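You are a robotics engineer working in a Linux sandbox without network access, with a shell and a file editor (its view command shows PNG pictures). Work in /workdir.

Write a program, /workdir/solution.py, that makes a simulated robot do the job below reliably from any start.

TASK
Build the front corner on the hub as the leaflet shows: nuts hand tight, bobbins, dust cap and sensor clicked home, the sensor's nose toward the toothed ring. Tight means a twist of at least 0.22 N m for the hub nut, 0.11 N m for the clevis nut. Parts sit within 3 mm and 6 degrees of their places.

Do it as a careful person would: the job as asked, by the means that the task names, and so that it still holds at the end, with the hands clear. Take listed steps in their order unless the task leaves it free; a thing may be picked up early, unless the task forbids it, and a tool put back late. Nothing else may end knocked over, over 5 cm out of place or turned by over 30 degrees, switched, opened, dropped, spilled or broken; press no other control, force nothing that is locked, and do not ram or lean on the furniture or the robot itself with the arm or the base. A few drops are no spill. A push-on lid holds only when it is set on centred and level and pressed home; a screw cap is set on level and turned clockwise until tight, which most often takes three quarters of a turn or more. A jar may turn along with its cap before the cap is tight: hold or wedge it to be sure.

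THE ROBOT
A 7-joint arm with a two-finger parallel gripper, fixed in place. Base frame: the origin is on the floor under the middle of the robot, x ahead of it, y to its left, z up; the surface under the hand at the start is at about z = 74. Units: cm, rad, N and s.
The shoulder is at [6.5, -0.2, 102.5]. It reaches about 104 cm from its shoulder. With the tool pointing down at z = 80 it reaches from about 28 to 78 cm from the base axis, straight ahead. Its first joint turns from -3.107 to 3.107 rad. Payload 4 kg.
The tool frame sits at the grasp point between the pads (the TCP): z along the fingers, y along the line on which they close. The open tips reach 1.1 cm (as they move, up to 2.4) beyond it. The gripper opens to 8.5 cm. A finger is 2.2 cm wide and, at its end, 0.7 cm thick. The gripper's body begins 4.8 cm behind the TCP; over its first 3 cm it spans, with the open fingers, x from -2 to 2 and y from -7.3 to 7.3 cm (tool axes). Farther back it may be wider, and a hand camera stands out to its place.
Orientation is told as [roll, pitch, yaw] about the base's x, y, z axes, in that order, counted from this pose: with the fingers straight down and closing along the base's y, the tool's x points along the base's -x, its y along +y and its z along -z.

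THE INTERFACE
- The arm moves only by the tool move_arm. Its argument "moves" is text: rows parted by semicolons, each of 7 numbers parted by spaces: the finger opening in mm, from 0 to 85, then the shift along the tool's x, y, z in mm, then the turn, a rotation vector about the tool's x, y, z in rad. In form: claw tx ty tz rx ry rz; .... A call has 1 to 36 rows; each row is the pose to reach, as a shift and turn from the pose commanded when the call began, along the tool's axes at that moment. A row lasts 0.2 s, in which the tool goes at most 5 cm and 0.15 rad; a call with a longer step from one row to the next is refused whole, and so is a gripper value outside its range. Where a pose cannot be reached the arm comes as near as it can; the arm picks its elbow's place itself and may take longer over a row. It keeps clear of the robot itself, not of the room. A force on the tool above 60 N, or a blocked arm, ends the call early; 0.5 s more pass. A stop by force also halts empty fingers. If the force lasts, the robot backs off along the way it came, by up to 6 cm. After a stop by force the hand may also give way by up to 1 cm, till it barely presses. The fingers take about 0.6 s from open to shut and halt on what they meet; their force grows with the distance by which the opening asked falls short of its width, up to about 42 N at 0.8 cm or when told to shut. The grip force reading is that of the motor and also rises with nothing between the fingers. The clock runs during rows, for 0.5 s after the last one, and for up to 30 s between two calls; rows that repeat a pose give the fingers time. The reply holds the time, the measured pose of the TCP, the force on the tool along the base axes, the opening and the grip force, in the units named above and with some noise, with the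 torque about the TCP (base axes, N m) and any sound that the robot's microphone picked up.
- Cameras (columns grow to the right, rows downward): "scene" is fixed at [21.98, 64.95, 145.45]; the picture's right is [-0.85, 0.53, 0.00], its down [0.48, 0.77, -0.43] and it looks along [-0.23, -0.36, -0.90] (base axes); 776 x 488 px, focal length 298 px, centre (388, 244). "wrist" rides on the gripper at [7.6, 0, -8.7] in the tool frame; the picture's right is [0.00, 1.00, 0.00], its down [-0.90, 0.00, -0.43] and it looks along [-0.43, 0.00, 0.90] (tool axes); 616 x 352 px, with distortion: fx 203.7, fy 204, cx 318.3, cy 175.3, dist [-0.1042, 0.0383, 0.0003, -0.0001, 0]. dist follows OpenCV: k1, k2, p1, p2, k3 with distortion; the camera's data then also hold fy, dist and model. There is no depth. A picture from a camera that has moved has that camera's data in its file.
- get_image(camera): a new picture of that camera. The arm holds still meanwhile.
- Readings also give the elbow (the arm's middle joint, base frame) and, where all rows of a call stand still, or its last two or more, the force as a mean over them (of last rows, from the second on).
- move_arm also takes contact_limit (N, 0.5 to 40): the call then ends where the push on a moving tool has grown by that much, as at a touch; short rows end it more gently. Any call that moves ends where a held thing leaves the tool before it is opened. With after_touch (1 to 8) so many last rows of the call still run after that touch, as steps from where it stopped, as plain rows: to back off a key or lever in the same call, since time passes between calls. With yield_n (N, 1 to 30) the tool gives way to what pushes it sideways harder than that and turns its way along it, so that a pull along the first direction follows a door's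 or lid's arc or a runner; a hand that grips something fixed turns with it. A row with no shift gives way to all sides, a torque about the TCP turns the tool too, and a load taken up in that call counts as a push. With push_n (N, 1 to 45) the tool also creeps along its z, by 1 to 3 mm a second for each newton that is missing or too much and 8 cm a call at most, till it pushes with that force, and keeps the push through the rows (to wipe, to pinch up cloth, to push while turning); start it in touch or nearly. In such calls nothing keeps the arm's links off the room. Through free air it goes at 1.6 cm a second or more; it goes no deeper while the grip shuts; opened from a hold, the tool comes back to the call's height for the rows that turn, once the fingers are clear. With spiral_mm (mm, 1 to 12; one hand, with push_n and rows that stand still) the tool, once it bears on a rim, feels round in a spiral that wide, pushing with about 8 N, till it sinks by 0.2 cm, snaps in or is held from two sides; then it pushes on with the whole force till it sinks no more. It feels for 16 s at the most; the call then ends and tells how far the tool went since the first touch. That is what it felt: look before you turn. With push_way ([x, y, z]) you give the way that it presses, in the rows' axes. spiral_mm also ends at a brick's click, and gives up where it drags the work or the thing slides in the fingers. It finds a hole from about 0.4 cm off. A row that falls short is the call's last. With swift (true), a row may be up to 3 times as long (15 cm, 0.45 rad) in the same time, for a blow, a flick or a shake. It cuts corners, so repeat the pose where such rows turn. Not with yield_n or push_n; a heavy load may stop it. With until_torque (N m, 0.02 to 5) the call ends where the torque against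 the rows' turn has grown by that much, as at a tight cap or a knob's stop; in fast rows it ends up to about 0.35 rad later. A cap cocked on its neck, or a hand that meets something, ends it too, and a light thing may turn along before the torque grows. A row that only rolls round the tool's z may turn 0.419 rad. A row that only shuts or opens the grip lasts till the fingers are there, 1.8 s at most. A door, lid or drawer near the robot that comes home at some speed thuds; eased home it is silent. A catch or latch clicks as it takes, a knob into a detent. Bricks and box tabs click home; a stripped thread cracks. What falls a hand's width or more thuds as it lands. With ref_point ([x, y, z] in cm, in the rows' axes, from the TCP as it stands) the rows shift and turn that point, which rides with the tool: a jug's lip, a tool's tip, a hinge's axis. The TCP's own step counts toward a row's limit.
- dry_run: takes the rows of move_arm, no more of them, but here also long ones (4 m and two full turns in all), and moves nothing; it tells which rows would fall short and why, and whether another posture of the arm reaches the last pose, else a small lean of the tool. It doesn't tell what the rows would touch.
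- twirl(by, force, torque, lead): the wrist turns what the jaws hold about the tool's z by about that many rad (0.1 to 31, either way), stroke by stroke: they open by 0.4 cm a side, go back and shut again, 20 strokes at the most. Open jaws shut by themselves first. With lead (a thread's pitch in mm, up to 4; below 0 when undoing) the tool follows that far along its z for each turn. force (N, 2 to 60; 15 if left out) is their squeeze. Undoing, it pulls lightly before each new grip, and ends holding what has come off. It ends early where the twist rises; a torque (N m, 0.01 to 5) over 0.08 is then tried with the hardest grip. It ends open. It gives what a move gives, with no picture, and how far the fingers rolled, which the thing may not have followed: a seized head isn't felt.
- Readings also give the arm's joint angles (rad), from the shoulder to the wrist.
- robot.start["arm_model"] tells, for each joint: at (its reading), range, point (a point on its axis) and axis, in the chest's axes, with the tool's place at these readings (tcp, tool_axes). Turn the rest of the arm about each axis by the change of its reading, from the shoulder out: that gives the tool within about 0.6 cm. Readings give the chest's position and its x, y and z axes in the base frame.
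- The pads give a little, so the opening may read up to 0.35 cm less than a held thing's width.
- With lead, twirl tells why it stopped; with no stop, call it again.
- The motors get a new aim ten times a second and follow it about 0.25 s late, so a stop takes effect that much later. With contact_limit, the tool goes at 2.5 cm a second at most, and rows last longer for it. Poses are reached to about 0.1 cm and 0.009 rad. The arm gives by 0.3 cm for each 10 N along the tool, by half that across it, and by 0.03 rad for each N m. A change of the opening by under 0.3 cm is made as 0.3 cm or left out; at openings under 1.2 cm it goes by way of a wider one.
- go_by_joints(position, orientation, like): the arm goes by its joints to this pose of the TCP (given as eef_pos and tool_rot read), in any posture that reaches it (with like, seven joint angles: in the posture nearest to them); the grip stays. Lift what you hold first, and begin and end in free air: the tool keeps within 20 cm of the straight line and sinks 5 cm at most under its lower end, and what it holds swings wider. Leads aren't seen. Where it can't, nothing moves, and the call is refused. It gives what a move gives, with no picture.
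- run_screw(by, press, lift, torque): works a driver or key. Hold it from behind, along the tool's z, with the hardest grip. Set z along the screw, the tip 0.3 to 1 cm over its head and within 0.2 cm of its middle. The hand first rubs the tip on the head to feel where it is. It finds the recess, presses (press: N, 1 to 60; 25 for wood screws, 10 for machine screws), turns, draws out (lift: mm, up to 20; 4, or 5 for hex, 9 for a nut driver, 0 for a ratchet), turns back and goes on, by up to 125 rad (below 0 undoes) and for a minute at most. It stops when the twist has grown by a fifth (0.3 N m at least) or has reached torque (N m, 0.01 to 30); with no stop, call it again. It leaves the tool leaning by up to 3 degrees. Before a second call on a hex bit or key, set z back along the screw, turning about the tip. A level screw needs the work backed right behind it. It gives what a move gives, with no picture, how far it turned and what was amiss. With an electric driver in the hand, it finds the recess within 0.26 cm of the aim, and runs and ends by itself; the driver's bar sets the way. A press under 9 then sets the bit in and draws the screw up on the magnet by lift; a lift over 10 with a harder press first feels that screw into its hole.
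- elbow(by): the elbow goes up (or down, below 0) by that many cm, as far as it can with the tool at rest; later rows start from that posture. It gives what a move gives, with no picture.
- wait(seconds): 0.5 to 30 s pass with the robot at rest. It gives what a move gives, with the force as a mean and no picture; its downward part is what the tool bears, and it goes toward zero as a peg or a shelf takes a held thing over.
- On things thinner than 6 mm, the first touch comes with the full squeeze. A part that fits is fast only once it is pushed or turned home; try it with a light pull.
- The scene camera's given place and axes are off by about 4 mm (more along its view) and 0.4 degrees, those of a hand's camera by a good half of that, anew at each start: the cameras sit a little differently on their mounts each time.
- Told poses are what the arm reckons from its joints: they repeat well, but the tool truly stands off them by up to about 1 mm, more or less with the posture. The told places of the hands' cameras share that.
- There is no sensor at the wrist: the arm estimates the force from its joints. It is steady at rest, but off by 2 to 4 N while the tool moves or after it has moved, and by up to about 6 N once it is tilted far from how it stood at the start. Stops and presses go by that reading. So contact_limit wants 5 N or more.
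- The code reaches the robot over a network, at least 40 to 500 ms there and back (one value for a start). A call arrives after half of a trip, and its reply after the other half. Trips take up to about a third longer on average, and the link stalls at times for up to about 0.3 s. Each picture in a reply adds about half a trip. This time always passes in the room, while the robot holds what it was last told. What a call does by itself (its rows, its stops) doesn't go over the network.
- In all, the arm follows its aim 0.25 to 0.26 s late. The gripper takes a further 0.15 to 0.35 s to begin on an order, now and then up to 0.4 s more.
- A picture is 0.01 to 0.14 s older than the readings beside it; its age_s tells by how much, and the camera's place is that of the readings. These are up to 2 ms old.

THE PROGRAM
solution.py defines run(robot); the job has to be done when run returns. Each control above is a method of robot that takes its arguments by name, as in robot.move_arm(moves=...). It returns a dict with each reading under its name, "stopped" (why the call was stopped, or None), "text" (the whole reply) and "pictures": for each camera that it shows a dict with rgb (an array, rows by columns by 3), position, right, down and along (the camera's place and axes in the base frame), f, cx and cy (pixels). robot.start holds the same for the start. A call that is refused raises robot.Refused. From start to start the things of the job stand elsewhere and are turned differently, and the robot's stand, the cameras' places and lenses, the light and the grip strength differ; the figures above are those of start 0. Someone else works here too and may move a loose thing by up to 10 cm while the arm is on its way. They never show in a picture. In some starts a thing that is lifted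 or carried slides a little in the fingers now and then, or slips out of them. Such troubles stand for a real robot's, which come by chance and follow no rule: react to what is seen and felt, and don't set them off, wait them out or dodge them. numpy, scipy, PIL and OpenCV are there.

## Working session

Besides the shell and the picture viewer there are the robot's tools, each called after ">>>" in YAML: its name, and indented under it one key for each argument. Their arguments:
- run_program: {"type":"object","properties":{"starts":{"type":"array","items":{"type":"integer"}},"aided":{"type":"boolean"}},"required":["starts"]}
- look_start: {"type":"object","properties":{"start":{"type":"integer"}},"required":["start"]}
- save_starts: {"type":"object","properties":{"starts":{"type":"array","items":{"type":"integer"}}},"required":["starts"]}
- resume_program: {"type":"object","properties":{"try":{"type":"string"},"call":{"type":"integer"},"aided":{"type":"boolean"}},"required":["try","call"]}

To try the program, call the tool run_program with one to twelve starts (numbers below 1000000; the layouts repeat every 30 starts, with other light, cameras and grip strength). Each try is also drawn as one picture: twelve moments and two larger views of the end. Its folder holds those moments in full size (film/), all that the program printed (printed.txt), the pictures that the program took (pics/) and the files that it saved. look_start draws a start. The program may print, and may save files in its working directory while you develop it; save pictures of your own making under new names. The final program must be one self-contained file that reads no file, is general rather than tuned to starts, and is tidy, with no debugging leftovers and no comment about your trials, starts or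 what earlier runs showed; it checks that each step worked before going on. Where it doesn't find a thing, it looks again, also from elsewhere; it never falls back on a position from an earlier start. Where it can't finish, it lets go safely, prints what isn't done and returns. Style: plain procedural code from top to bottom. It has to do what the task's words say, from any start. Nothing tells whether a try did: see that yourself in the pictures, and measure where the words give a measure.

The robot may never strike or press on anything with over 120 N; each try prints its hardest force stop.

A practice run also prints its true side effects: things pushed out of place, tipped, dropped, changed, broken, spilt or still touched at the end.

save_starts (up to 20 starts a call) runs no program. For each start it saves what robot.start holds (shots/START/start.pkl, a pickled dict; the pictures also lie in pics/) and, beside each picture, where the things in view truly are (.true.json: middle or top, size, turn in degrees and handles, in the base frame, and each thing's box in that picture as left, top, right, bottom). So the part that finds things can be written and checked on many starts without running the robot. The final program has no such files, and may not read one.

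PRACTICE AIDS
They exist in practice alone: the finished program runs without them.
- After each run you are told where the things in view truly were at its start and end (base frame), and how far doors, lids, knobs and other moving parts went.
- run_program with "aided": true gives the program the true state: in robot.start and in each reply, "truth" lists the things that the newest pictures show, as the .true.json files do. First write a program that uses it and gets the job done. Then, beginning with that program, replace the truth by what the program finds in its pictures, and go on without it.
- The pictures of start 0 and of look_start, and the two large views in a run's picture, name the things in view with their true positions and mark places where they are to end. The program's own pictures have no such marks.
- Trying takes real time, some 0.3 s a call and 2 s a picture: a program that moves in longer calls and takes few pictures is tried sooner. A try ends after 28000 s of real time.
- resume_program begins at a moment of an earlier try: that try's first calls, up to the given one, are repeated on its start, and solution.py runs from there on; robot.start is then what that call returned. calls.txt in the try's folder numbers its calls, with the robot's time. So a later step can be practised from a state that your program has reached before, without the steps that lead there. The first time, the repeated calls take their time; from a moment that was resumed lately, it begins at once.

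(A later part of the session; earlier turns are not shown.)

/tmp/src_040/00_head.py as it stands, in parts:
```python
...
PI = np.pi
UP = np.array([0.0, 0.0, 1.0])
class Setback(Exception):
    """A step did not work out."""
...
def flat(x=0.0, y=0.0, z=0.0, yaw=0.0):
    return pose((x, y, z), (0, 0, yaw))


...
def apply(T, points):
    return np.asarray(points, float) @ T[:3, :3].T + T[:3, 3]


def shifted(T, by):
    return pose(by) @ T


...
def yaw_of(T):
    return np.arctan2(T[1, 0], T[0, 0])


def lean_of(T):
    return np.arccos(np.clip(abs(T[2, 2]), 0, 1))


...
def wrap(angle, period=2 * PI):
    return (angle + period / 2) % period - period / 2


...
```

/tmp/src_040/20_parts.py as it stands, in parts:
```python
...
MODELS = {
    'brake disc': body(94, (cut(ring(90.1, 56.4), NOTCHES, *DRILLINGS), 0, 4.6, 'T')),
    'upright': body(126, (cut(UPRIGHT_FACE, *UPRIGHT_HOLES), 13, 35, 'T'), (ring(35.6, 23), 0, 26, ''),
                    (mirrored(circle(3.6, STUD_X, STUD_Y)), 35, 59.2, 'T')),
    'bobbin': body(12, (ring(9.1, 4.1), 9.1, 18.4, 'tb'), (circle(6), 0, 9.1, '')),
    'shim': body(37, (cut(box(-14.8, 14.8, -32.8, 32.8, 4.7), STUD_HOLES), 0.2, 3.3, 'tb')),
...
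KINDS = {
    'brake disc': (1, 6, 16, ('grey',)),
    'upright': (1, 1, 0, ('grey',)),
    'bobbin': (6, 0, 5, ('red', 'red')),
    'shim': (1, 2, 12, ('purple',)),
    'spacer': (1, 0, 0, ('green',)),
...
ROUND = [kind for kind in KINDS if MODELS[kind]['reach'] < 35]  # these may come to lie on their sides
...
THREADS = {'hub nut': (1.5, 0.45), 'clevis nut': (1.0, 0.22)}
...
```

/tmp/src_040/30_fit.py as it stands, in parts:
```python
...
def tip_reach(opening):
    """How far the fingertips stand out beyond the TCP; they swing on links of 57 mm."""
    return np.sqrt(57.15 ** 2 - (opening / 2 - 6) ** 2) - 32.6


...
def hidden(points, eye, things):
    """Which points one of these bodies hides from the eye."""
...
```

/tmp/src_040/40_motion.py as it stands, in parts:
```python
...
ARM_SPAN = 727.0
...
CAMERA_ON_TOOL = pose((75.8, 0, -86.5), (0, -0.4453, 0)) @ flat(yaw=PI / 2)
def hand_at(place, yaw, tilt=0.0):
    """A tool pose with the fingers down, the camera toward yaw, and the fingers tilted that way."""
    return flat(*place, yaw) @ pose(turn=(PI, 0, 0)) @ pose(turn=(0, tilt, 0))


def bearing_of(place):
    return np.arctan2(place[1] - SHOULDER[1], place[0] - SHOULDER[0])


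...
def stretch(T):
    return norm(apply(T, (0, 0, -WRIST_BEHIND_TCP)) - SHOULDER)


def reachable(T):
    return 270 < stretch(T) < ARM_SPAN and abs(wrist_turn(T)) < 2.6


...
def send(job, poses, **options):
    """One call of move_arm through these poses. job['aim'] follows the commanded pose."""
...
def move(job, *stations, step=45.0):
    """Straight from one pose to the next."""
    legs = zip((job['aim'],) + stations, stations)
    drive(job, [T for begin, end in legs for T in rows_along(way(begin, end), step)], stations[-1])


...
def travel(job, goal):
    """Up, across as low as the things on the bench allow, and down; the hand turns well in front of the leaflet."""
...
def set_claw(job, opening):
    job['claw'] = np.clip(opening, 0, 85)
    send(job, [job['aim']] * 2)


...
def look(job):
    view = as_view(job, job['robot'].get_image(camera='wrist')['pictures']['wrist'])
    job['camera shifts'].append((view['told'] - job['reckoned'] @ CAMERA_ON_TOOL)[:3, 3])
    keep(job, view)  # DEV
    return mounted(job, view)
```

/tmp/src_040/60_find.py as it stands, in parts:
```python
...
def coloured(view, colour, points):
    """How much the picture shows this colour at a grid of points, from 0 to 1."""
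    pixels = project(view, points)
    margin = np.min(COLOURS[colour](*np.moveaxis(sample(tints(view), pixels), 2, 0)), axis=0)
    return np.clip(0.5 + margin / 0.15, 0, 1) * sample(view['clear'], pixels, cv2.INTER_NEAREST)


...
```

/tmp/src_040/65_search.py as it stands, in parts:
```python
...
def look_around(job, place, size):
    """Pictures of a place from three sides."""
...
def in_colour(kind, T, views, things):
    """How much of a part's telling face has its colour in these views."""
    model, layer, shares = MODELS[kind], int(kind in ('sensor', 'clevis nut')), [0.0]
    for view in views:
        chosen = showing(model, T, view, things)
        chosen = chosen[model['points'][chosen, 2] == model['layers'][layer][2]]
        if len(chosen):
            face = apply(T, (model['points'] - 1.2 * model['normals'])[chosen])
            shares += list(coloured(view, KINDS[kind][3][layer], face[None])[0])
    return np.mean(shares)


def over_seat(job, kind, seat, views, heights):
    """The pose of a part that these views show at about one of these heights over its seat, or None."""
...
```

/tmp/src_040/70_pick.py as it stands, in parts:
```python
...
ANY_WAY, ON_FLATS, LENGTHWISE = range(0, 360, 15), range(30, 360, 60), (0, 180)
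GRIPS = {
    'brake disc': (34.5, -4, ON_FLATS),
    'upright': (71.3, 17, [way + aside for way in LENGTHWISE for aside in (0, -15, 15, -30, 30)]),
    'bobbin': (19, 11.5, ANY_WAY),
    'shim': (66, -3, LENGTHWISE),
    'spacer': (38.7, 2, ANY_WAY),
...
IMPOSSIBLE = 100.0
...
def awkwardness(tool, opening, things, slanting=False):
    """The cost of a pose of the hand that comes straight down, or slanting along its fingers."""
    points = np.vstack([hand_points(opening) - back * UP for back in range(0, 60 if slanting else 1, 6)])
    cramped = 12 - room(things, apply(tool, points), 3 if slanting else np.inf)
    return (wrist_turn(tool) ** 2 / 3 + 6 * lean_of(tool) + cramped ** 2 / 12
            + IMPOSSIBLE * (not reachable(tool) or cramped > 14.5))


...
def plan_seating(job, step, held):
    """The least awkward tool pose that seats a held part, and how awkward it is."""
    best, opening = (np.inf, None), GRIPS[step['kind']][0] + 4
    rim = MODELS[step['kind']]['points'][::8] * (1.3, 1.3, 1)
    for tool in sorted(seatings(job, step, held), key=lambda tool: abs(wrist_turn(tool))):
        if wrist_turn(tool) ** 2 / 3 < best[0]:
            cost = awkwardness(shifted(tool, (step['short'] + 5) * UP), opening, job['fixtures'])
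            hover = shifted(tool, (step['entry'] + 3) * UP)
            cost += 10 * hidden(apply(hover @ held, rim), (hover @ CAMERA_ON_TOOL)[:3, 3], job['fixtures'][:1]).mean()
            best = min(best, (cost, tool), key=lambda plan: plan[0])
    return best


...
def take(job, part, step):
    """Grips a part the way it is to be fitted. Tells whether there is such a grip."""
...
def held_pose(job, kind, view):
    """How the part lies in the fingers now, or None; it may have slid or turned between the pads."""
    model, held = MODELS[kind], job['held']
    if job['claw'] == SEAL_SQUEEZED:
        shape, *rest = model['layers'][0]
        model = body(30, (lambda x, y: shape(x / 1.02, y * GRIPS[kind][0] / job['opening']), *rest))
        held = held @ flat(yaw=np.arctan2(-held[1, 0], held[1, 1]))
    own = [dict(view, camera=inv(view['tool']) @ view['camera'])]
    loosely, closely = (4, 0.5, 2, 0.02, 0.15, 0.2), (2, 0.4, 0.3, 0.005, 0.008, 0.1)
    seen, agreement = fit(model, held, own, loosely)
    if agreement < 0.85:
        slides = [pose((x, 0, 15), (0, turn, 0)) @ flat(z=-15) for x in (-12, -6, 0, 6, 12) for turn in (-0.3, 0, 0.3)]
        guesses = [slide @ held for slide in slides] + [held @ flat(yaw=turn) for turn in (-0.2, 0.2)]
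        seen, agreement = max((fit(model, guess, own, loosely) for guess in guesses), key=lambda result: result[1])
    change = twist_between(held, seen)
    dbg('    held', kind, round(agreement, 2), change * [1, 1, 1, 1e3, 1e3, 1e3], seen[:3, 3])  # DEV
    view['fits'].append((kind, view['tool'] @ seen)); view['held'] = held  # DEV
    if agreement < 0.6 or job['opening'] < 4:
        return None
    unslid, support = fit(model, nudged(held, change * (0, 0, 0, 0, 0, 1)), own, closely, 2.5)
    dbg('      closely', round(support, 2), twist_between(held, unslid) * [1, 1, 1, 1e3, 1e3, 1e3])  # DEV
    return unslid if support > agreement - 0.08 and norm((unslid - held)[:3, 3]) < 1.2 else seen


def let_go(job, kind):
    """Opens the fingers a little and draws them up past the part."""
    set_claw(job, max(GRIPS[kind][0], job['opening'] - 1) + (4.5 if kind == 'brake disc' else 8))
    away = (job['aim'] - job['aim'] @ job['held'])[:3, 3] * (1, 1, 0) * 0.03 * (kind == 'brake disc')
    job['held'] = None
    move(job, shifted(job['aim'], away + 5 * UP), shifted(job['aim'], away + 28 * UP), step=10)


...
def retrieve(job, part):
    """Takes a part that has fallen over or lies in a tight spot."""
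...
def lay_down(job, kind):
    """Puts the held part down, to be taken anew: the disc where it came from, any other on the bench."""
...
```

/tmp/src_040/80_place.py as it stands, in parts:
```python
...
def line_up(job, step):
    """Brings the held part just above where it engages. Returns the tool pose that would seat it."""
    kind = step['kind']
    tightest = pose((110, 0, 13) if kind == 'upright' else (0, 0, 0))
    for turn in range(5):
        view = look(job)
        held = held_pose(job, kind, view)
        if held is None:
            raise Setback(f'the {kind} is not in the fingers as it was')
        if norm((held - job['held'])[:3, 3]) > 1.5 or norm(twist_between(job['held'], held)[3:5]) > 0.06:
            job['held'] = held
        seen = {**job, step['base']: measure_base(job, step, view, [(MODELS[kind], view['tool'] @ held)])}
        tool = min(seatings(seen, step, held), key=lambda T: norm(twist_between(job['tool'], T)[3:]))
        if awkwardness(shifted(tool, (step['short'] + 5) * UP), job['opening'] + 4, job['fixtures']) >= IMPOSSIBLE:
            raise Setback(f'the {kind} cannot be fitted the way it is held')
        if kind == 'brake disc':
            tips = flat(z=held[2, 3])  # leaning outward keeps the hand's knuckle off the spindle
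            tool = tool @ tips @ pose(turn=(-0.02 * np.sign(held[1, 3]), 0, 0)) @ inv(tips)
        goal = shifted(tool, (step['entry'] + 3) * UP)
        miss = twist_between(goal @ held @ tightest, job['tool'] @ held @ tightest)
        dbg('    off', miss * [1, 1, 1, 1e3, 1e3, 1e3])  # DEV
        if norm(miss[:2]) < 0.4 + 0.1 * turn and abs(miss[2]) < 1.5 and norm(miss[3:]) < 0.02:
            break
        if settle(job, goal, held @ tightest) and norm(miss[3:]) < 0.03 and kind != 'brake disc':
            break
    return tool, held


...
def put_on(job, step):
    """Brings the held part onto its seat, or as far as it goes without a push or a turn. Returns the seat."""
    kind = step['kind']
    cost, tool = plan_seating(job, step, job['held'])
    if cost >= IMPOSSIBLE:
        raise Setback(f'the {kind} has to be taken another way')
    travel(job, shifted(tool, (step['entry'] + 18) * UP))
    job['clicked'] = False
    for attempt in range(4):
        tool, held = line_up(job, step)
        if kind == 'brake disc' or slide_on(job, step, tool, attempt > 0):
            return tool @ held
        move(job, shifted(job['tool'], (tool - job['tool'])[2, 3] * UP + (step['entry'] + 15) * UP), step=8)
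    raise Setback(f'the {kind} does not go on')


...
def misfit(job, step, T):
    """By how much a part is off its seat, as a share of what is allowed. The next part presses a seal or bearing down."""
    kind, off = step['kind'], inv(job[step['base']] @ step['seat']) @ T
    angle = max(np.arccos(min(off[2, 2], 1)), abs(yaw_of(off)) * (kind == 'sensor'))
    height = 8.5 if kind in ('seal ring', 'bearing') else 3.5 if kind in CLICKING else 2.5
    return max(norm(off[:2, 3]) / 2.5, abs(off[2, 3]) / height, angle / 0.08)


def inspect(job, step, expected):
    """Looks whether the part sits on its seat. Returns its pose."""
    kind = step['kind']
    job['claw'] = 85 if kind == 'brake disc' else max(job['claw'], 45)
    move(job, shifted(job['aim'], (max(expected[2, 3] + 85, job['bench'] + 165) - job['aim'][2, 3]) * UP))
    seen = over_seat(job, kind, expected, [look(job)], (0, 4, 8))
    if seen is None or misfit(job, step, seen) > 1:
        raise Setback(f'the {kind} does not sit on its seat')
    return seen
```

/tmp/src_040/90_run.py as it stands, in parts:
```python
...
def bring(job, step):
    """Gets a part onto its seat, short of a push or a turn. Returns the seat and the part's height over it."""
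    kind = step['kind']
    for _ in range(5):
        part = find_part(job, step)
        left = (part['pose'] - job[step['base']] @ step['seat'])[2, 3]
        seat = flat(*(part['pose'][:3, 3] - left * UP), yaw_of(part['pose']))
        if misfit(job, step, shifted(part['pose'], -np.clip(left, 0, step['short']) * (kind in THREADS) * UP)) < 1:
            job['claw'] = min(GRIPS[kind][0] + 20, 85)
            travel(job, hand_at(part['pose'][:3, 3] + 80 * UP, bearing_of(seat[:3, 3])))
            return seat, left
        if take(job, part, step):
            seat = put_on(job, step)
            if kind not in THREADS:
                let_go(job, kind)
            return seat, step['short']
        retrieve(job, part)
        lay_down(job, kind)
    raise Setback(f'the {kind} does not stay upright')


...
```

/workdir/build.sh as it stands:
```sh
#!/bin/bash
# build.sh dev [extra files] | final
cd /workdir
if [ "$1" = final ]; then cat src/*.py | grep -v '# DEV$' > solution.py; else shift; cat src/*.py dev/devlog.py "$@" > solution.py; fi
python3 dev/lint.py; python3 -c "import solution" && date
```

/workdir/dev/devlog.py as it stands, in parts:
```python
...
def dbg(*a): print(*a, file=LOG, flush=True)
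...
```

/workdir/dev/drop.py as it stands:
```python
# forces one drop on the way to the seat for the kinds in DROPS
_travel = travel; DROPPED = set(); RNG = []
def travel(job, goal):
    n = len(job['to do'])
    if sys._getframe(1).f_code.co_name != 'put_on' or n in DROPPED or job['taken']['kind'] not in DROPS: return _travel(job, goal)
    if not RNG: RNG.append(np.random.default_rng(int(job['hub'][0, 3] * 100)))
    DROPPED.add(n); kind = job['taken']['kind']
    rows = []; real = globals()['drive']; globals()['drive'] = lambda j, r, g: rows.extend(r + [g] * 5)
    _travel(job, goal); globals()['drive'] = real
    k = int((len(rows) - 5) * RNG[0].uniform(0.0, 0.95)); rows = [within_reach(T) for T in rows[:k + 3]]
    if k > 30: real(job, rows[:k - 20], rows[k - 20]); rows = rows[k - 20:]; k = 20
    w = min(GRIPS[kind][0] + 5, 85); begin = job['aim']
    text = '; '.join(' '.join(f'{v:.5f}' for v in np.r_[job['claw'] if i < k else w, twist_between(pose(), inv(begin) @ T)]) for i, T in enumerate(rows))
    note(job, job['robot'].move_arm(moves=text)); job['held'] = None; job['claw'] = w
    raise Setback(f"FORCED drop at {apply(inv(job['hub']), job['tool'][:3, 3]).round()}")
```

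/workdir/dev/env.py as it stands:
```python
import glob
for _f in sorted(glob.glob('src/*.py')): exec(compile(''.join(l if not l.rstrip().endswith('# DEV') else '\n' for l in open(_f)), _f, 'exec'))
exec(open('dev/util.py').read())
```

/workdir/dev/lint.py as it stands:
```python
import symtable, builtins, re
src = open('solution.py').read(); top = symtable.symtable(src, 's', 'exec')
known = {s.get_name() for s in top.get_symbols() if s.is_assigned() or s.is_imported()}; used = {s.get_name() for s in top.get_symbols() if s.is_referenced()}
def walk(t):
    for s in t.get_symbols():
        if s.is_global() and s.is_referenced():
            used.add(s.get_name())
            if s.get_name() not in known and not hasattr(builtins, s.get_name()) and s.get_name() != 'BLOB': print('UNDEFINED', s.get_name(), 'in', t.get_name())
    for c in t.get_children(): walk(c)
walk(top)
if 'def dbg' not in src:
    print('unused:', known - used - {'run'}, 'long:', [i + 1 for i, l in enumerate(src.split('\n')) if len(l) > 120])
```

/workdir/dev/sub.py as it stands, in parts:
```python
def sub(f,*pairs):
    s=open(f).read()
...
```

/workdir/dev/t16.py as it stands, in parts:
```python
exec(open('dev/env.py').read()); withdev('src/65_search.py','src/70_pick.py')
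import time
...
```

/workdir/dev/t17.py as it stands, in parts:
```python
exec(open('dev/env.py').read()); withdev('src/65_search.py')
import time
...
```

View /workdir/runs/040_start40/film.png

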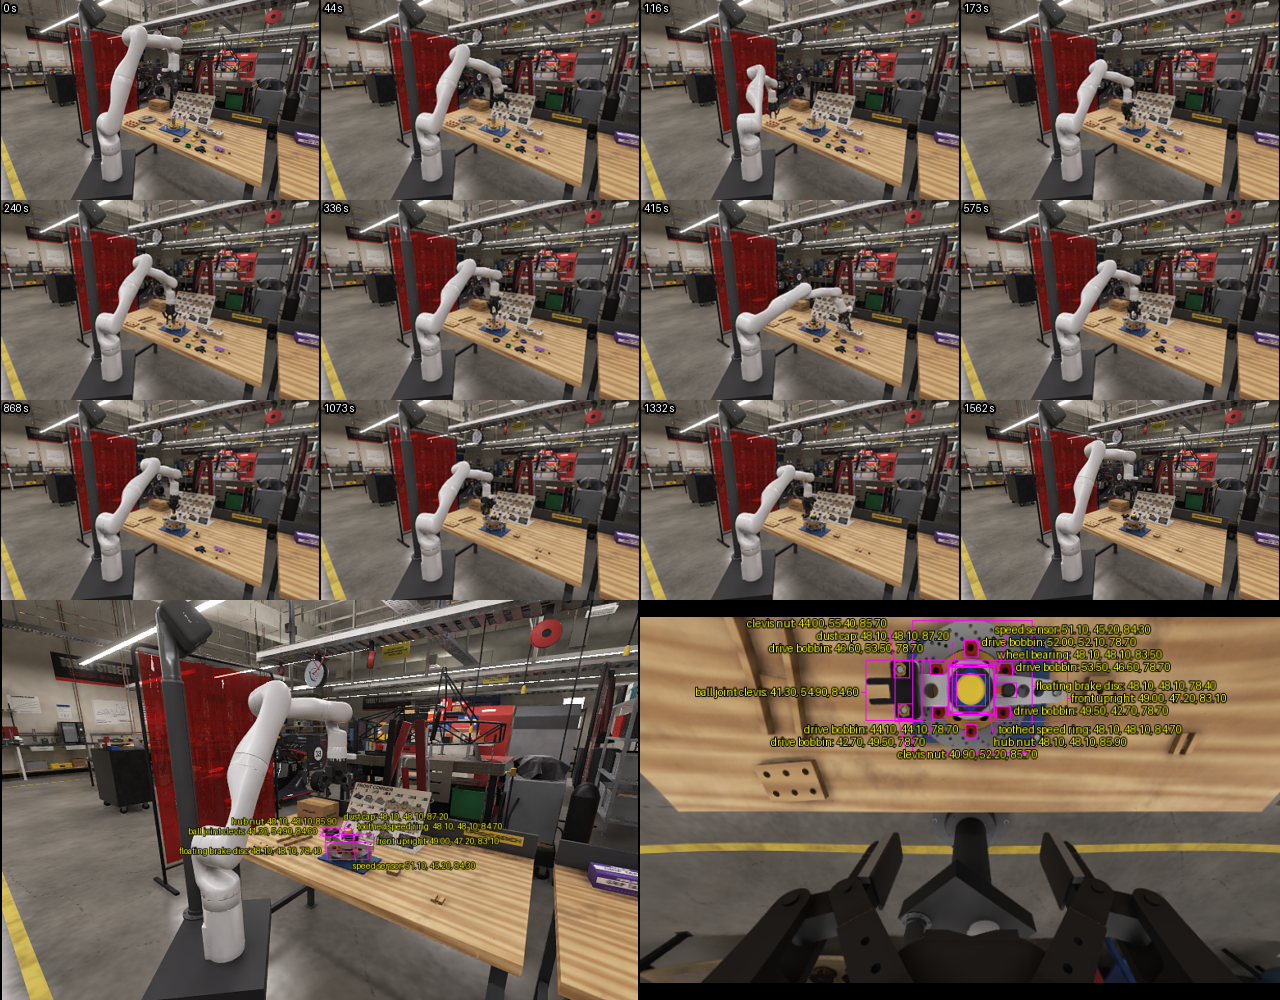

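```bash
cd /workdir && cat dev/m.py dev/f.py; ./P 040_start40 345 352; ./P 040_start40 440 490; ./P 040_start41 300 310; ./P 040_start54 296 303; ./P 040_start38 170 200;  ./P 040_start38 410 420
```

```text
# python dev/m.py cols scale run:idx[:x0,y0,x1,y1] ... : pictures of several runs
exec(open('dev/env.py').read())
C={}; ims=[]; sc=float(sys.argv[2])
for a in sys.argv[3:]:
    r,i,*b=a.split(':'); C[r]=C.get(r) or pickle.load(open(rundir(r)+'/views.pkl','rb')); v=C[r][int(i)]
    im=cv2.imdecode(v['image'],-1)[:,:,::-1]; k=sc
    if b: x0,y0,x1,y1=map(int,b[0].split(',')); im=im[y0:y1,x0:x1]; k=min(616*sc/(x1-x0),352*sc/(y1-y0))
    im=cv2.resize(im,None,fx=k,fy=k,interpolation=cv2.INTER_CUBIC).copy()
    cv2.putText(im,f"{r} {i} {v['tag']}",(4,14),0,0.45,(0,255,255),1,cv2.LINE_AA); ims.append(im)
sheet(ims,int(sys.argv[1]))
# python dev/f.py run cols idx... : fits drawn on the pictures
exec(open('dev/env.py').read())
import os; os.path.exists('view/a.jpg') and os.remove('view/a.jpg')
V = loadviews(sys.argv[1]); ims = []; cols = int(sys.argv[2]); W = 1800 // max(cols, 2)
for i in [int(a) for a in sys.argv[3:]] or [i for i, v in enumerate(V) if v['fits']]:
    v = V[i]; items = [(MODELS.get(k, HUB), T) for k, T in v['fits']]
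    im = overlay(v, items, None if items else W / 500, (W, W * 2 // 3))
    cv2.putText(im, f"{i} {v['tag']}", (4, 14), 0, 0.45, (0, 255, 255), 1, cv2.LINE_AA); ims.append(im)
sheet(ims, cols)
#351=72:inspect< #352=73:do_step 
#441=99:look_clo #447=100:line_up< #449=101:line_up< #455=102:inspect< #456=103:do_step #460=104:look_aro #462=105:look_aro #464=106:look_aro #471=107:line_up< #474=108:line_up< #476=109:line_up< #478=110:line_up< #480=111:line_up< #489=112:inspect< #490=113:do_step 
#302=62:line_up< #309=63:inspect< #310=64:do_step 
#297=58:line_up< #303=59:inspect< 
#172=37:line_up< #178=38:inspect< #179=39:do_step #183=40:look_aro #185=41:look_aro #187=42:look_aro #194=43:do_step #198=44:look_aro #200=45:look_aro 
#418=88:inspect< #419=89:do_step 
```

```bash
cd /workdir && python3 dev/f.py 040_start40 4 72 99 100 101 102 107 108 109
```

```text
(no output)
```

View /workdir/view/a.jpg

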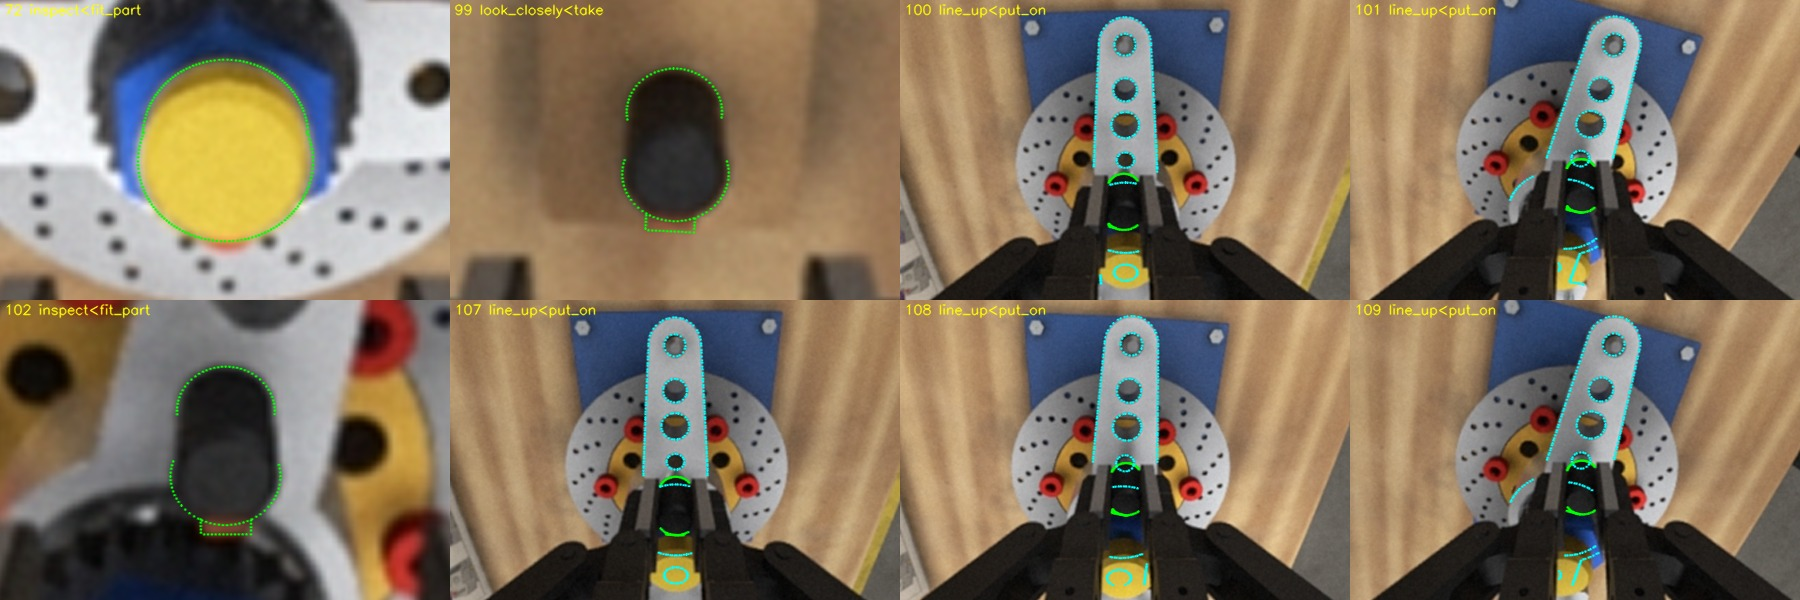

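```bash
cd /workdir && grep -n "== 1[01]" runs/040_start40/log.txt; ./G 040_start40 205 256 200 | grep -v "miss\|closely" | head -90
```

```text
402:== 10 upright: resume at call 215 real 354
541:== 11 bearing: resume at call 280 real 490
 #205 t=389 lower<take p=225.8,-163.2,24.3 w=0.37 F=-0.4,0.4,1.7 M=0.16,0.02,-0.03 o=54.5 g=0 q=0.3,1.6,-0.3,0.7,0.6 
 #206 t=390 set_claw<close_on p=225.8,-163.2,24.7 w=0.37 F=-0.5,0.4,1.7 M=0.15,0.01,-0.02 o=38.9 g=36 q=0.3,1.6,-0.3,0.7,0.6 
 #207 t=394 drive<travel p=0.3,-0.3,177.9 w=-0.07 F=1.6,-0.4,1.2 M=0.17,0.13,-0.15 o=38.9 g=36 q=0.4,0.9,-0.3,1.4,0.1 
 held spacer 0.97 [ -0.69 0.08 0.69 4.61 -10.91 4.91] [-0.72 0.08 25.4 ]
 base 0.99 [ 0.14 -0.51 -0.25 -0.18]
 off [-0.13 -0.41 14.6 -1.74 10.98 -9.74]
 #209 t=397 drive<move p=0.3,0.6,163.3 w=-0.06 F=2.1,-0.1,2.0 M=0.16,0.35,-0.09 o=38.9 g=36 q=0.4,0.9,-0.3,1.4,0.1 
 #210 t=398 drive<move p=-0.1,-0.4,163.3 w=-0.06 F=0.6,1.1,0.7 M=-0.11,0.08,-0.03 o=38.9 g=35 q=0.4,0.9,-0.3,1.3,0.1 
 #211 t=402 lower<slide_on p=-0.4,-0.1,99.6 w=-0.06 F=0.6,0.5,3.9 M=0.20,-0.08,-0.09 o=38.9 g=36 q=0.4,1.0,-0.3,1.2,0.1 stopped in row 7: touch
 left 0.3
 #212 t=404 set_claw<let_go p=-0.4,-0.1,99.6 w=-0.05 F=0.1,0.9,3.8 M=0.13,-0.13,-0.02 o=46.7 g=0 q=0.4,1.0,-0.3,1.2,0.1 
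 #213 t=406 drive<move p=-0.0,0.5,127.3 w=-0.05 F=0.9,0.2,-0.5 M=0.11,0.04,-0.00 o=46.7 g=0 q=0.4,1.0,-0.3,1.3,0.1 
 #214 t=407 drive<move p=0.1,-0.1,165.6 w=-0.06 F=1.6,0.7,0.2 M=0.06,0.27,-0.04 o=46.7 g=0 q=0.4,0.9,-0.3,1.4,0.1 
RES spacer 0.9 [0.15 0.61 0.42] lean 0.024 yaw 0.0 colour 0.96
== 10 upright: resume at call 215 real 354
 plan upright 11.6 lean 0.45
 #216 t=412 drive<travel p=275.7,118.4,90.7 w=-0.89 F=0.9,-0.2,0.2 M=0.15,0.08,-0.04 o=85.3 g=0 q=0.8,0.4,-0.4,1.2,-0.9 
 close upright [(0.66, array([-0.02, -0.2 , -0.53, -0. , -0. , -0. ])), (0.06, array([ 100.15, -122.02, -0.02, -0. , 0. , -3.05]))]
 plan upright 8.1 lean 0.45
 #218 t=414 drive<move p=276.1,117.9,70.6 w=-0.89 F=0.5,0.6,0.7 M=0.03,0.18,0.01 o=85.3 g=0 q=0.8,0.5,-0.4,1.2,-0.9 
 #219 t=415 drive<move p=276.2,117.7,57.5 w=-0.89 F=0.4,-0.1,1.8 M=-0.03,0.18,-0.08 o=85.3 g=0 q=0.8,0.5,-0.4,1.2,-0.9 
 #220 t=417 lower<take p=275.6,117.2,35.7 w=-0.89 F=0.6,1.1,1.4 M=0.11,0.24,-0.00 o=85.3 g=0 q=0.8,0.5,-0.4,1.1,-1.0 
 #221 t=419 set_claw<close_on p=276.1,117.5,35.6 w=-0.89 F=-0.7,-1.3,0.7 M=0.07,0.14,0.01 o=71.3 g=36 q=0.8,0.5,-0.4,1.1,-1.0 
 #222 t=425 drive<travel p=43.6,12.4,189.0 w=1.61 F=1.2,0.2,-3.3 M=0.13,-0.01,-0.03 o=71.3 g=36 q=-0.3,0.7,-0.1,1.5,1.7 
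 #223 t=428 drive<travel p=3.6,1.3,188.2 w=2.05 F=1.0,0.3,-3.7 M=0.24,-0.07,-0.11 o=71.3 g=36 q=-0.4,0.3,-0.1,1.9,2.1 
 held upright 0.97 [ -0.38 -0.13 -0.98 7.51 -34.79 5.18] [-12.1 -0.13 33.83]
 base 0.91 [ 0.35 0.15 -0.13 1.25]
 off [ -0.44 0.02 18.57 -0.55 -55.02 0.87]
 #225 t=430 drive<move p=4.7,2.5,172.8 w=2.05 F=0.9,0.1,-4.5 M=0.22,-0.18,0.03 o=71.3 g=35 q=-0.4,0.3,-0.1,1.9,2.1 
 held upright 0.97 [ -0.39 -0.1 -0.99 5.8 -35.7 4.58] [-12.12 -0.1 33.83]
 base 0.92 [0.52 0.41 0. 0.69]
 off [ -0.22 0.36 -1.83 20.28 -10.49 -1.21]
 #227 t=432 drive<move p=5.0,2.7,174.4 w=2.05 F=1.1,-0.6,-4.9 M=0.06,-0.01,0.04 o=71.3 g=35 q=-0.4,0.3,-0.1,1.9,2.1 
 #228 t=435 lower<slide_on p=4.6,2.7,112.9 w=2.05 F=0.5,0.1,-5.1 M=0.22,0.16,-0.06 o=71.3 g=35 q=-0.4,0.4,-0.1,1.7,2.1 stopped in row 8: touch
 left 15.1
 #229 t=437 lower<slide_on p=4.9,2.7,109.0 w=2.06 F=0.2,0.9,-3.3 M=-0.07,-0.07,-0.10 o=71.3 g=35 q=-0.4,0.4,-0.1,1.7,2.1 stopped in row 2: touch
 left 11.2
 #230 t=440 drive<move p=5.0,3.2,185.2 w=2.07 F=1.0,1.6,-5.6 M=-0.16,-0.01,-0.07 o=71.3 g=35 q=-0.4,0.2,-0.1,1.9,2.1 
 held upright 0.97 [ -0.65 -0.21 -1.12 2.5 -37.32 22.93] [-12.37 -0.21 33.69]
 base 0.91 [ 0.32 0.1 -0.02 0.6 ]
 off [ 0.57 0.09 10.99 23.06 -18.91 -10.23]
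 #232 t=442 drive<move p=4.1,2.4,173.8 w=2.07 F=1.3,0.6,-3.0 M=0.04,0.08,-0.15 o=71.3 g=35 q=-0.4,0.3,-0.1,1.9,2.1 
 #233 t=444 drive<move p=4.4,2.2,173.7 w=2.07 F=1.1,0.4,-3.8 M=0.04,-0.01,0.03 o=71.3 g=35 q=-0.4,0.3,-0.1,1.9,2.1 
 held upright 0.96 [ -0.64 -0.25 -1.14 3.13 -37.32 23.36] [-12.36 -0.25 33.67]
 base 0.92 [0.51 0.3 0.01 0.64]
 off [ -0.24 0.24 -0.27 21.11 -20.26 -3.05]
 #235 t=446 drive<move p=5.0,2.5,174.3 w=2.08 F=1.5,-0.4,-4.1 M=0.17,-0.06,-0.17 o=71.3 g=35 q=-0.4,0.3,-0.1,1.9,2.1 
 #236 t=447 drive<move p=4.5,2.7,173.6 w=2.07 F=1.6,1.1,-3.8 M=-0.00,-0.00,-0.13 o=71.3 g=35 q=-0.4,0.2,-0.1,1.9,2.1 
 #237 t=449 drive<move p=5.1,2.6,174.3 w=2.08 F=1.8,0.8,-4.4 M=0.04,0.12,-0.01 o=71.3 g=35 q=-0.4,0.3,-0.1,1.9,2.1 
 held upright 0.96 [ -0.67 -0.2 -1.16 1.43 -38.51 22.7 ] [-12.39 -0.2 33.65]
 base 0.94 [0.14 0.2 0.06 0.38]
 off [ 1.05 0.02 0.22 25.26 -23.57 -2.14]
 #239 t=450 drive<move p=3.8,2.7,173.4 w=2.07 F=1.3,0.4,-4.6 M=0.20,0.13,0.14 o=71.3 g=35 q=-0.4,0.2,-0.1,1.9,2.1 
 #240 t=452 drive<move p=4.3,2.7,174.4 w=2.07 F=1.2,-0.9,-5.6 M=0.21,0.13,-0.16 o=71.3 g=35 q=-0.4,0.2,-0.1,1.9,2.1 
 #241 t=454 drive<move p=4.4,2.1,174.4 w=2.08 F=0.6,-0.6,-5.4 M=0.28,0.01,0.06 o=71.3 g=35 q=-0.4,0.3,-0.1,1.9,2.1 
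 held upright 0.95 [ -0.64 -0.24 -1.2 3.02 -38.22 23.42] [-12.37 -0.24 33.62]
 base 0.93 [0.52 0.34 0.06 0.51]
 off [ 0.01 0.53 0.37 23.86 -22.02 1.6 ]
 #243 t=455 drive<move p=4.8,2.2,173.7 w=2.08 F=-0.6,0.8,-3.9 M=0.13,-0.11,0.02 o=71.3 g=35 q=-0.4,0.3,-0.1,1.9,2.1 
 #244 t=457 drive<move p=4.7,2.0,173.5 w=2.07 F=-0.2,0.5,-3.5 M=0.20,-0.37,-0.03 o=71.3 g=35 q=-0.4,0.3,-0.1,1.8,2.1 
 held upright 0.96 [ -0.7 -0.14 -1.2 -0.12 -40.03 21.99] [-12.42 -0.14 33.62]
 base 0.92 [0.42 0.2 0.05 0.16]
 off [ -0.11 -0.24 -0.47 23.55 -22.75 -5.11]
 #246 t=459 drive<move p=4.8,2.9,173.7 w=2.07 F=1.1,0.1,-3.6 M=0.21,-0.16,-0.04 o=71.3 g=35 q=-0.4,0.2,-0.1,1.9,2.1 
 #247 t=460 drive<move p=4.5,2.3,174.0 w=2.08 F=0.7,-0.1,-3.9 M=0.15,-0.09,0.01 o=71.3 g=34 q=-0.4,0.3,-0.1,1.9,2.1 
 #248 t=462 drive<move p=5.7,2.5,174.3 w=2.07 F=1.8,-1.3,-4.3 M=0.40,0.03,-0.29 o=71.3 g=35 q=-0.4,0.3,-0.1,1.9,2.1 
 #249 t=465 lower<slide_on p=4.9,2.3,114.2 w=2.07 F=0.2,0.2,-0.4 M=-0.05,-0.21,-0.05 o=70.8 g=35 q=-0.4,0.4,-0.1,1.7,2.1 stopped in row 8: touch
 left 16.4
 #250 t=467 lower<slide_on p=4.7,2.4,114.0 w=2.07 F=-0.1,-0.3,-0.4 M=-0.04,-0.06,-0.06 o=70.8 g=34 q=-0.4,0.4,-0.1,1.7,2.1 stopped in row 2: touch
 left 16.2
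 #251 t=471 slide_on<put_on p=3.4,0.9,106.0 w=2.10 F=1.5,0.6,-1.2 M=0.04,-0.03,-0.02 o=70.8 g=33 q=-0.4,0.4,-0.0,1.7,2.2 the tool went since the first touch: [-0.17, -0.02, -0.81] | stopped in row 4: 
 left 8.2
 #252 t=472 slide_on<put_on p=3.4,0.9,106.0 w=2.10 F=1.4,0.4,-1.7 M=0.04,-0.01,-0.01 o=70.8 g=34 q=-0.4,0.4,-0.0,1.7,2.2 
 #253 t=474 lower<slide_on p=3.4,0.9,105.9 w=2.10 F=0.9,0.6,-0.6 M=0.05,-0.12,0.05 o=70.8 g=34 q=-0.4,0.4,-0.0,1.7,2.2 stopped in row 2: touch
 left 8.1
 #254 t=475 lower<slide_on p=3.4,0.8,105.8 w=2.10 F=0.8,0.6,-1.0 M=0.13,-0.08,0.17 o=70.8 g=34 q=-0.4,0.4,-0.0,1.7,2.2 stopped in row 2: touch
 left 8.0
 #255 t=479 drive<move p=3.8,1.2,185.5 w=2.11 F=0.4,-0.3,-4.5 M=0.30,-0.21,-0.15 o=70.8 g=34 q=-0.4,0.3,-0.1,1.9,2.1 
 held upright 0.97 [ -1.71 -0.38 -1.77 -3.22 -76.83 47.11] [-13.43 -0.38 33.05]
 base 0.96 [ 0.41 0.15 -0.11 0.6 ]
SETBACK the upright cannot be fitted the way it is held
```

```bash
cd /workdir && cat dev/sub.py && python3 - <<'E'
import sys; sys.path.insert(0,'dev')
from sub import sub
sub('src/70_pick.py',
"""            cost += 10 * hidden(apply(hover @ held, rim), (hover @ CAMERA_ON_TOOL)[:3, 3], job['fixtures'][:1]).mean()
""",
"""            cost += 10 * hidden(apply(hover @ held, rim), (hover @ CAMERA_ON_TOOL)[:3, 3], job['fixtures'][:1]).mean()
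            cost += IMPOSSIBLE * (stretch(hover) > ARM_SPAN - 25 * (lean_of(hover) > 0.1))
""",
"""        guesses = [slide @ held for slide in slides] + [held @ flat(yaw=turn) for turn in (-0.2, 0.2)]
""",
"""        spins = () if kind in ROUND else (-0.2, 0.2)
        guesses = [slide @ held for slide in slides] + [held @ flat(yaw=spin) for spin in spins]
""")
sub('src/80_place.py',
"""        if awkwardness(shifted(tool, (step['short'] + 5) * UP), job['opening'] + 4, job['fixtures']) >= IMPOSSIBLE:
            raise Setback(f'the {kind} cannot be fitted the way it is held')
""",
"""        if (awkwardness(shifted(tool, (step['short'] + 5) * UP), job['opening'] + 4, job['fixtures']) >= IMPOSSIBLE
                or not reachable(shifted(tool, step['entry'] * UP))):
            raise Setback(f'the {kind} cannot be fitted the way it is held')
""",
"""    cost, tool = plan_seating(job, step, job['held'])
    if cost >= IMPOSSIBLE:
        raise Setback(f'the {kind} has to be taken another way')
    travel(job, shifted(tool, (step['entry'] + 18) * UP))
""",
"""    travel(job, shifted(plan_seating(job, step, job['held'])[1], (step['entry'] + 18) * UP))
""",
"""    seen = over_seat(job, kind, expected, [look(job)], (0, 4, 8))
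    if seen is None or misfit(job, step, seen) > 1:
        raise Setback(f'the {kind} does not sit on its seat')
    return seen
""",
"""    for closely in (False, True):
        views = look_around(job, expected[:3, 3], MODELS[kind]['reach']) if closely else [look(job)]
        seen = over_seat(job, kind, expected, views, (0, 4, 8))
        if seen is not None and misfit(job, step, seen) < 1:
            return seen
    raise Setback(f'the {kind} does not sit on its seat')
""")
sub('src/90_run.py',
"""        if take(job, part, step):
            seat = put_on(job, step)
            if kind not in THREADS:
                let_go(job, kind)
            return seat, step['short']
        retrieve(job, part)
        lay_down(job, kind)
""",
"""        if not take(job, part, step):
            retrieve(job, part)
        elif plan_seating(job, step, job['held'])[0] < IMPOSSIBLE:
            seat = put_on(job, step)
            if kind not in THREADS:
                let_go(job, kind)
            return seat, step['short']
        lay_down(job, kind)
""")
sub('src/65_search.py',
"""            face = apply(T, (model['points'] - 1.2 * model['normals'])[chosen])
            shares += list(coloured(view, KINDS[kind][3][layer], face[None])[0])
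""",
"""            faces = apply(T, [(model['points'] - inward * model['normals'])[chosen] for inward in (1.2, 2.5)])
            shares += list(coloured(view, KINDS[kind][3][layer], faces).max(axis=0))
""")
E
bash build.sh dev; grep -A2 "screw_down" runs/040_start40/log.txt | grep "rolled" | cut -c1-330 | tail -12; cat dev/t17.py
```

```text
def sub(f,*pairs):
    s=open(f).read()
    for a,b in zip(pairs[::2],pairs[1::2]):
        assert s.count(a)==1,(f,a,s.count(a)); s=s.replace(a,b)
    open(f,'w').write(s)
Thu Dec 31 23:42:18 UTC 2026
  #324 t=651 screw_down<fit_part p=0.1,-0.4,140.9 w=-1.11 F=0.8,0.4,-0.9 M=0.18,0.00,0.11 o=60.9 g=0 q=0.2,0.9,-0.2,1.3,-1.0 fingers rolled: 10.472 | strokes: 5
  #326 t=701 screw_down<fit_part p=-0.2,-0.7,137.7 w=-2.17 F=0.1,1.1,1.2 M=0.06,-0.18,0.02 o=60.9 g=0 q=0.4,1.0,-0.3,1.3,-2.0 fingers rolled: 10.472 | strokes: 5
  #328 t=741 screw_down<fit_part p=0.2,-0.5,137.5 w=-0.07 F=1.6,-1.4,1.7 M=0.51,0.14,0.06 o=60.9 g=0 q=-0.1,0.9,0.1,1.3,-0.1 fingers rolled: 4.014 | strokes: 4 | stopped: the twist at the wrist rose to the torque asked for
  #563 t=1152 screw_down<fit_part p=-79.7,21.8,142.0 w=-1.23 F=1.6,1.1,0.3 M=0.04,0.12,0.03 o=22.0 g=0 q=0.1,0.7,-0.1,1.4,-1.2 fingers rolled: 10.472 | strokes: 5
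  #565 t=1200 screw_down<fit_part p=-79.2,23.1,139.9 w=-2.28 F=0.9,-0.5,-0.4 M=0.23,0.18,-0.17 o=22.0 g=0 q=0.3,0.7,-0.2,1.4,-2.2 fingers rolled: 10.472 | strokes: 5
  #567 t=1256 screw_down<fit_part p=-79.5,22.6,139.2 w=-0.20 F=1.9,0.4,0.3 M=0.06,0.20,-0.04 o=22.0 g=0 q=-0.1,0.7,0.1,1.4,-0.2 fingers rolled: 10.472 | strokes: 5
  #569 t=1296 screw_down<fit_part p=-79.3,23.3,138.3 w=-0.38 F=1.7,0.3,-0.7 M=0.27,0.23,-0.09 o=22.0 g=0 q=-0.1,0.7,0.1,1.4,-0.4 fingers rolled: 5.986 | strokes: 5 | stopped: the twist at the wrist rose to the torque asked for
  #586 t=1332 screw_down<fit_part p=-79.8,22.1,138.9 w=-0.45 F=1.2,0.1,1.6 M=0.13,0.12,-0.13 o=24.4 g=0 q=0.2,0.7,-0.2,1.4,-0.4 fingers rolled: 0.384 | strokes: 2 | stopped: the twist at the wrist rose to the torque asked for
  #604 t=1408 screw_down<fit_part p=-80.1,-22.3,142.3 w=-1.22 F=2.1,1.0,1.7 M=0.21,0.34,-0.02 o=22.0 g=0 q=0.2,1.0,-0.1,1.3,-1.1 fingers rolled: 10.472 | strokes: 5
  #606 t=1456 screw_down<fit_part p=-80.4,-22.5,141.8 w=-2.28 F=1.1,-0.6,1.1 M=0.29,0.05,-0.03 o=22.0 g=0 q=0.3,1.0,-0.3,1.3,-2.1 fingers rolled: 10.472 | strokes: 5
  #608 t=1513 screw_down<fit_part p=-80.5,-22.3,139.3 w=-0.19 F=1.3,-0.1,-0.4 M=0.37,0.16,-0.15 o=22.0 g=0 q=-0.1,1.0,0.1,1.2,-0.3 fingers rolled: 10.472 | strokes: 5
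  #610 t=1553 screw_down<fit_part p=-80.0,-21.3,138.0 w=-0.39 F=1.7,-1.1,1.5 M=0.41,0.21,-0.22 o=22.0 g=0 q=-0.1,1.0,0.1,1.3,-0.4 fingers rolled: 6.161 | strokes: 5 | stopped: the twist at the wrist rose to the torque asked for
exec(open('dev/env.py').read()); withdev('src/65_search.py')
import time
for r in sys.argv[1:]:
    V=loadviews(r); n=-1; first=True
    for l in open(rundir(r)+'/log.txt'):
        if l.startswith('== '): n=int(l.split()[1]); job=loadjob(r,n); first=True; step=STEPS[n]; out=[]
        m=re.search(r'picture (\d+) (\w+)',l)
        if m and n>=0 and (m[2]=='inspect' or (m[2]=='line_up' and first)):
            first=False; v=V[int(m[1])]; seat=job[step['base']]@step['seat']
            def dbg(*a): out.append(f"{m[2][0]} a={a[2]} z={a[3][2]:.1f} c={a[-1]}")
            over_seat(job,step['kind'],seat if m[2]!='inspect' else flat(*seat[:3,3],yaw_of(v['fits'][-1][1])),[v],(0,4,8))
            if m[2]=='inspect': print(n,step['kind'],' | '.join(out))
```

```bash
cd /workdir && cat > /tmp/stop.py <<'E'
STOP = 19; DROPS = ('bearing', 'spacer', 'toothed ring', 'hub nut', 'dust cap', 'sensor', 'shim', 'clevis', 'clevis nut')
E
cat > dev/tight.py <<'E'
# after each nut: grips it hard and turns on in small steps, logging the twist at rest
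_screw_down = screw_down
def screw_down(job, step, seat, left):
    _screw_down(job, step, seat, left)
    kind = step['kind']; width, tips, _ = GRIPS[kind]
    seen = over_seat(job, kind, seat, look_around(job, seat[:3, 3], 20), (0, 4))
    if seen is None: return
    yaw = min((yaw_of(seen) + np.radians(a) for a in ON_FLATS), key=lambda y: abs(wrap(y - bearing_of(seat[:3, 3]))))
    tool = hand_at(seat[:3, 3] + (tips + tip_reach(width)) * UP, yaw)
    job['claw'] = width + 8; travel(job, shifted(tool, 20 * UP)); move(job, tool, step=8); set_claw(job, 0)
    out = []
    for a in (0, .01, .02, .03, .04, .06, .08, 0, -.02, -.04):
        r = send(job, [tool @ flat(yaw=a)] * 4); out.append(f"{wrap(yaw - yaw_of(job['tool'])):.3f}:{r['ft_torque'][2]:.2f}")
        if a > 0 and abs(r['ft_torque'][2] - float(out[0].split(':')[1])) > 2 * THREADS[kind][1]: break
    dbg('NOTE tight', round(job['opening'], 1), *out)
    set_claw(job, width + 8); move(job, shifted(tool, 60 * UP))
    after = over_seat(job, kind, seat, look_around(job, seat[:3, 3], 20), (0, 4))
    if after is not None: dbg('NOTE nut turned', round(wrap(yaw_of(seen) - yaw_of(after), PI / 3), 3))
    travel(job, shifted(tool, 80 * UP))
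E
bash build.sh dev dev/drop.py dev/tight.py /tmp/stop.py
```

```text
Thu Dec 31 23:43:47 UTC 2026
```

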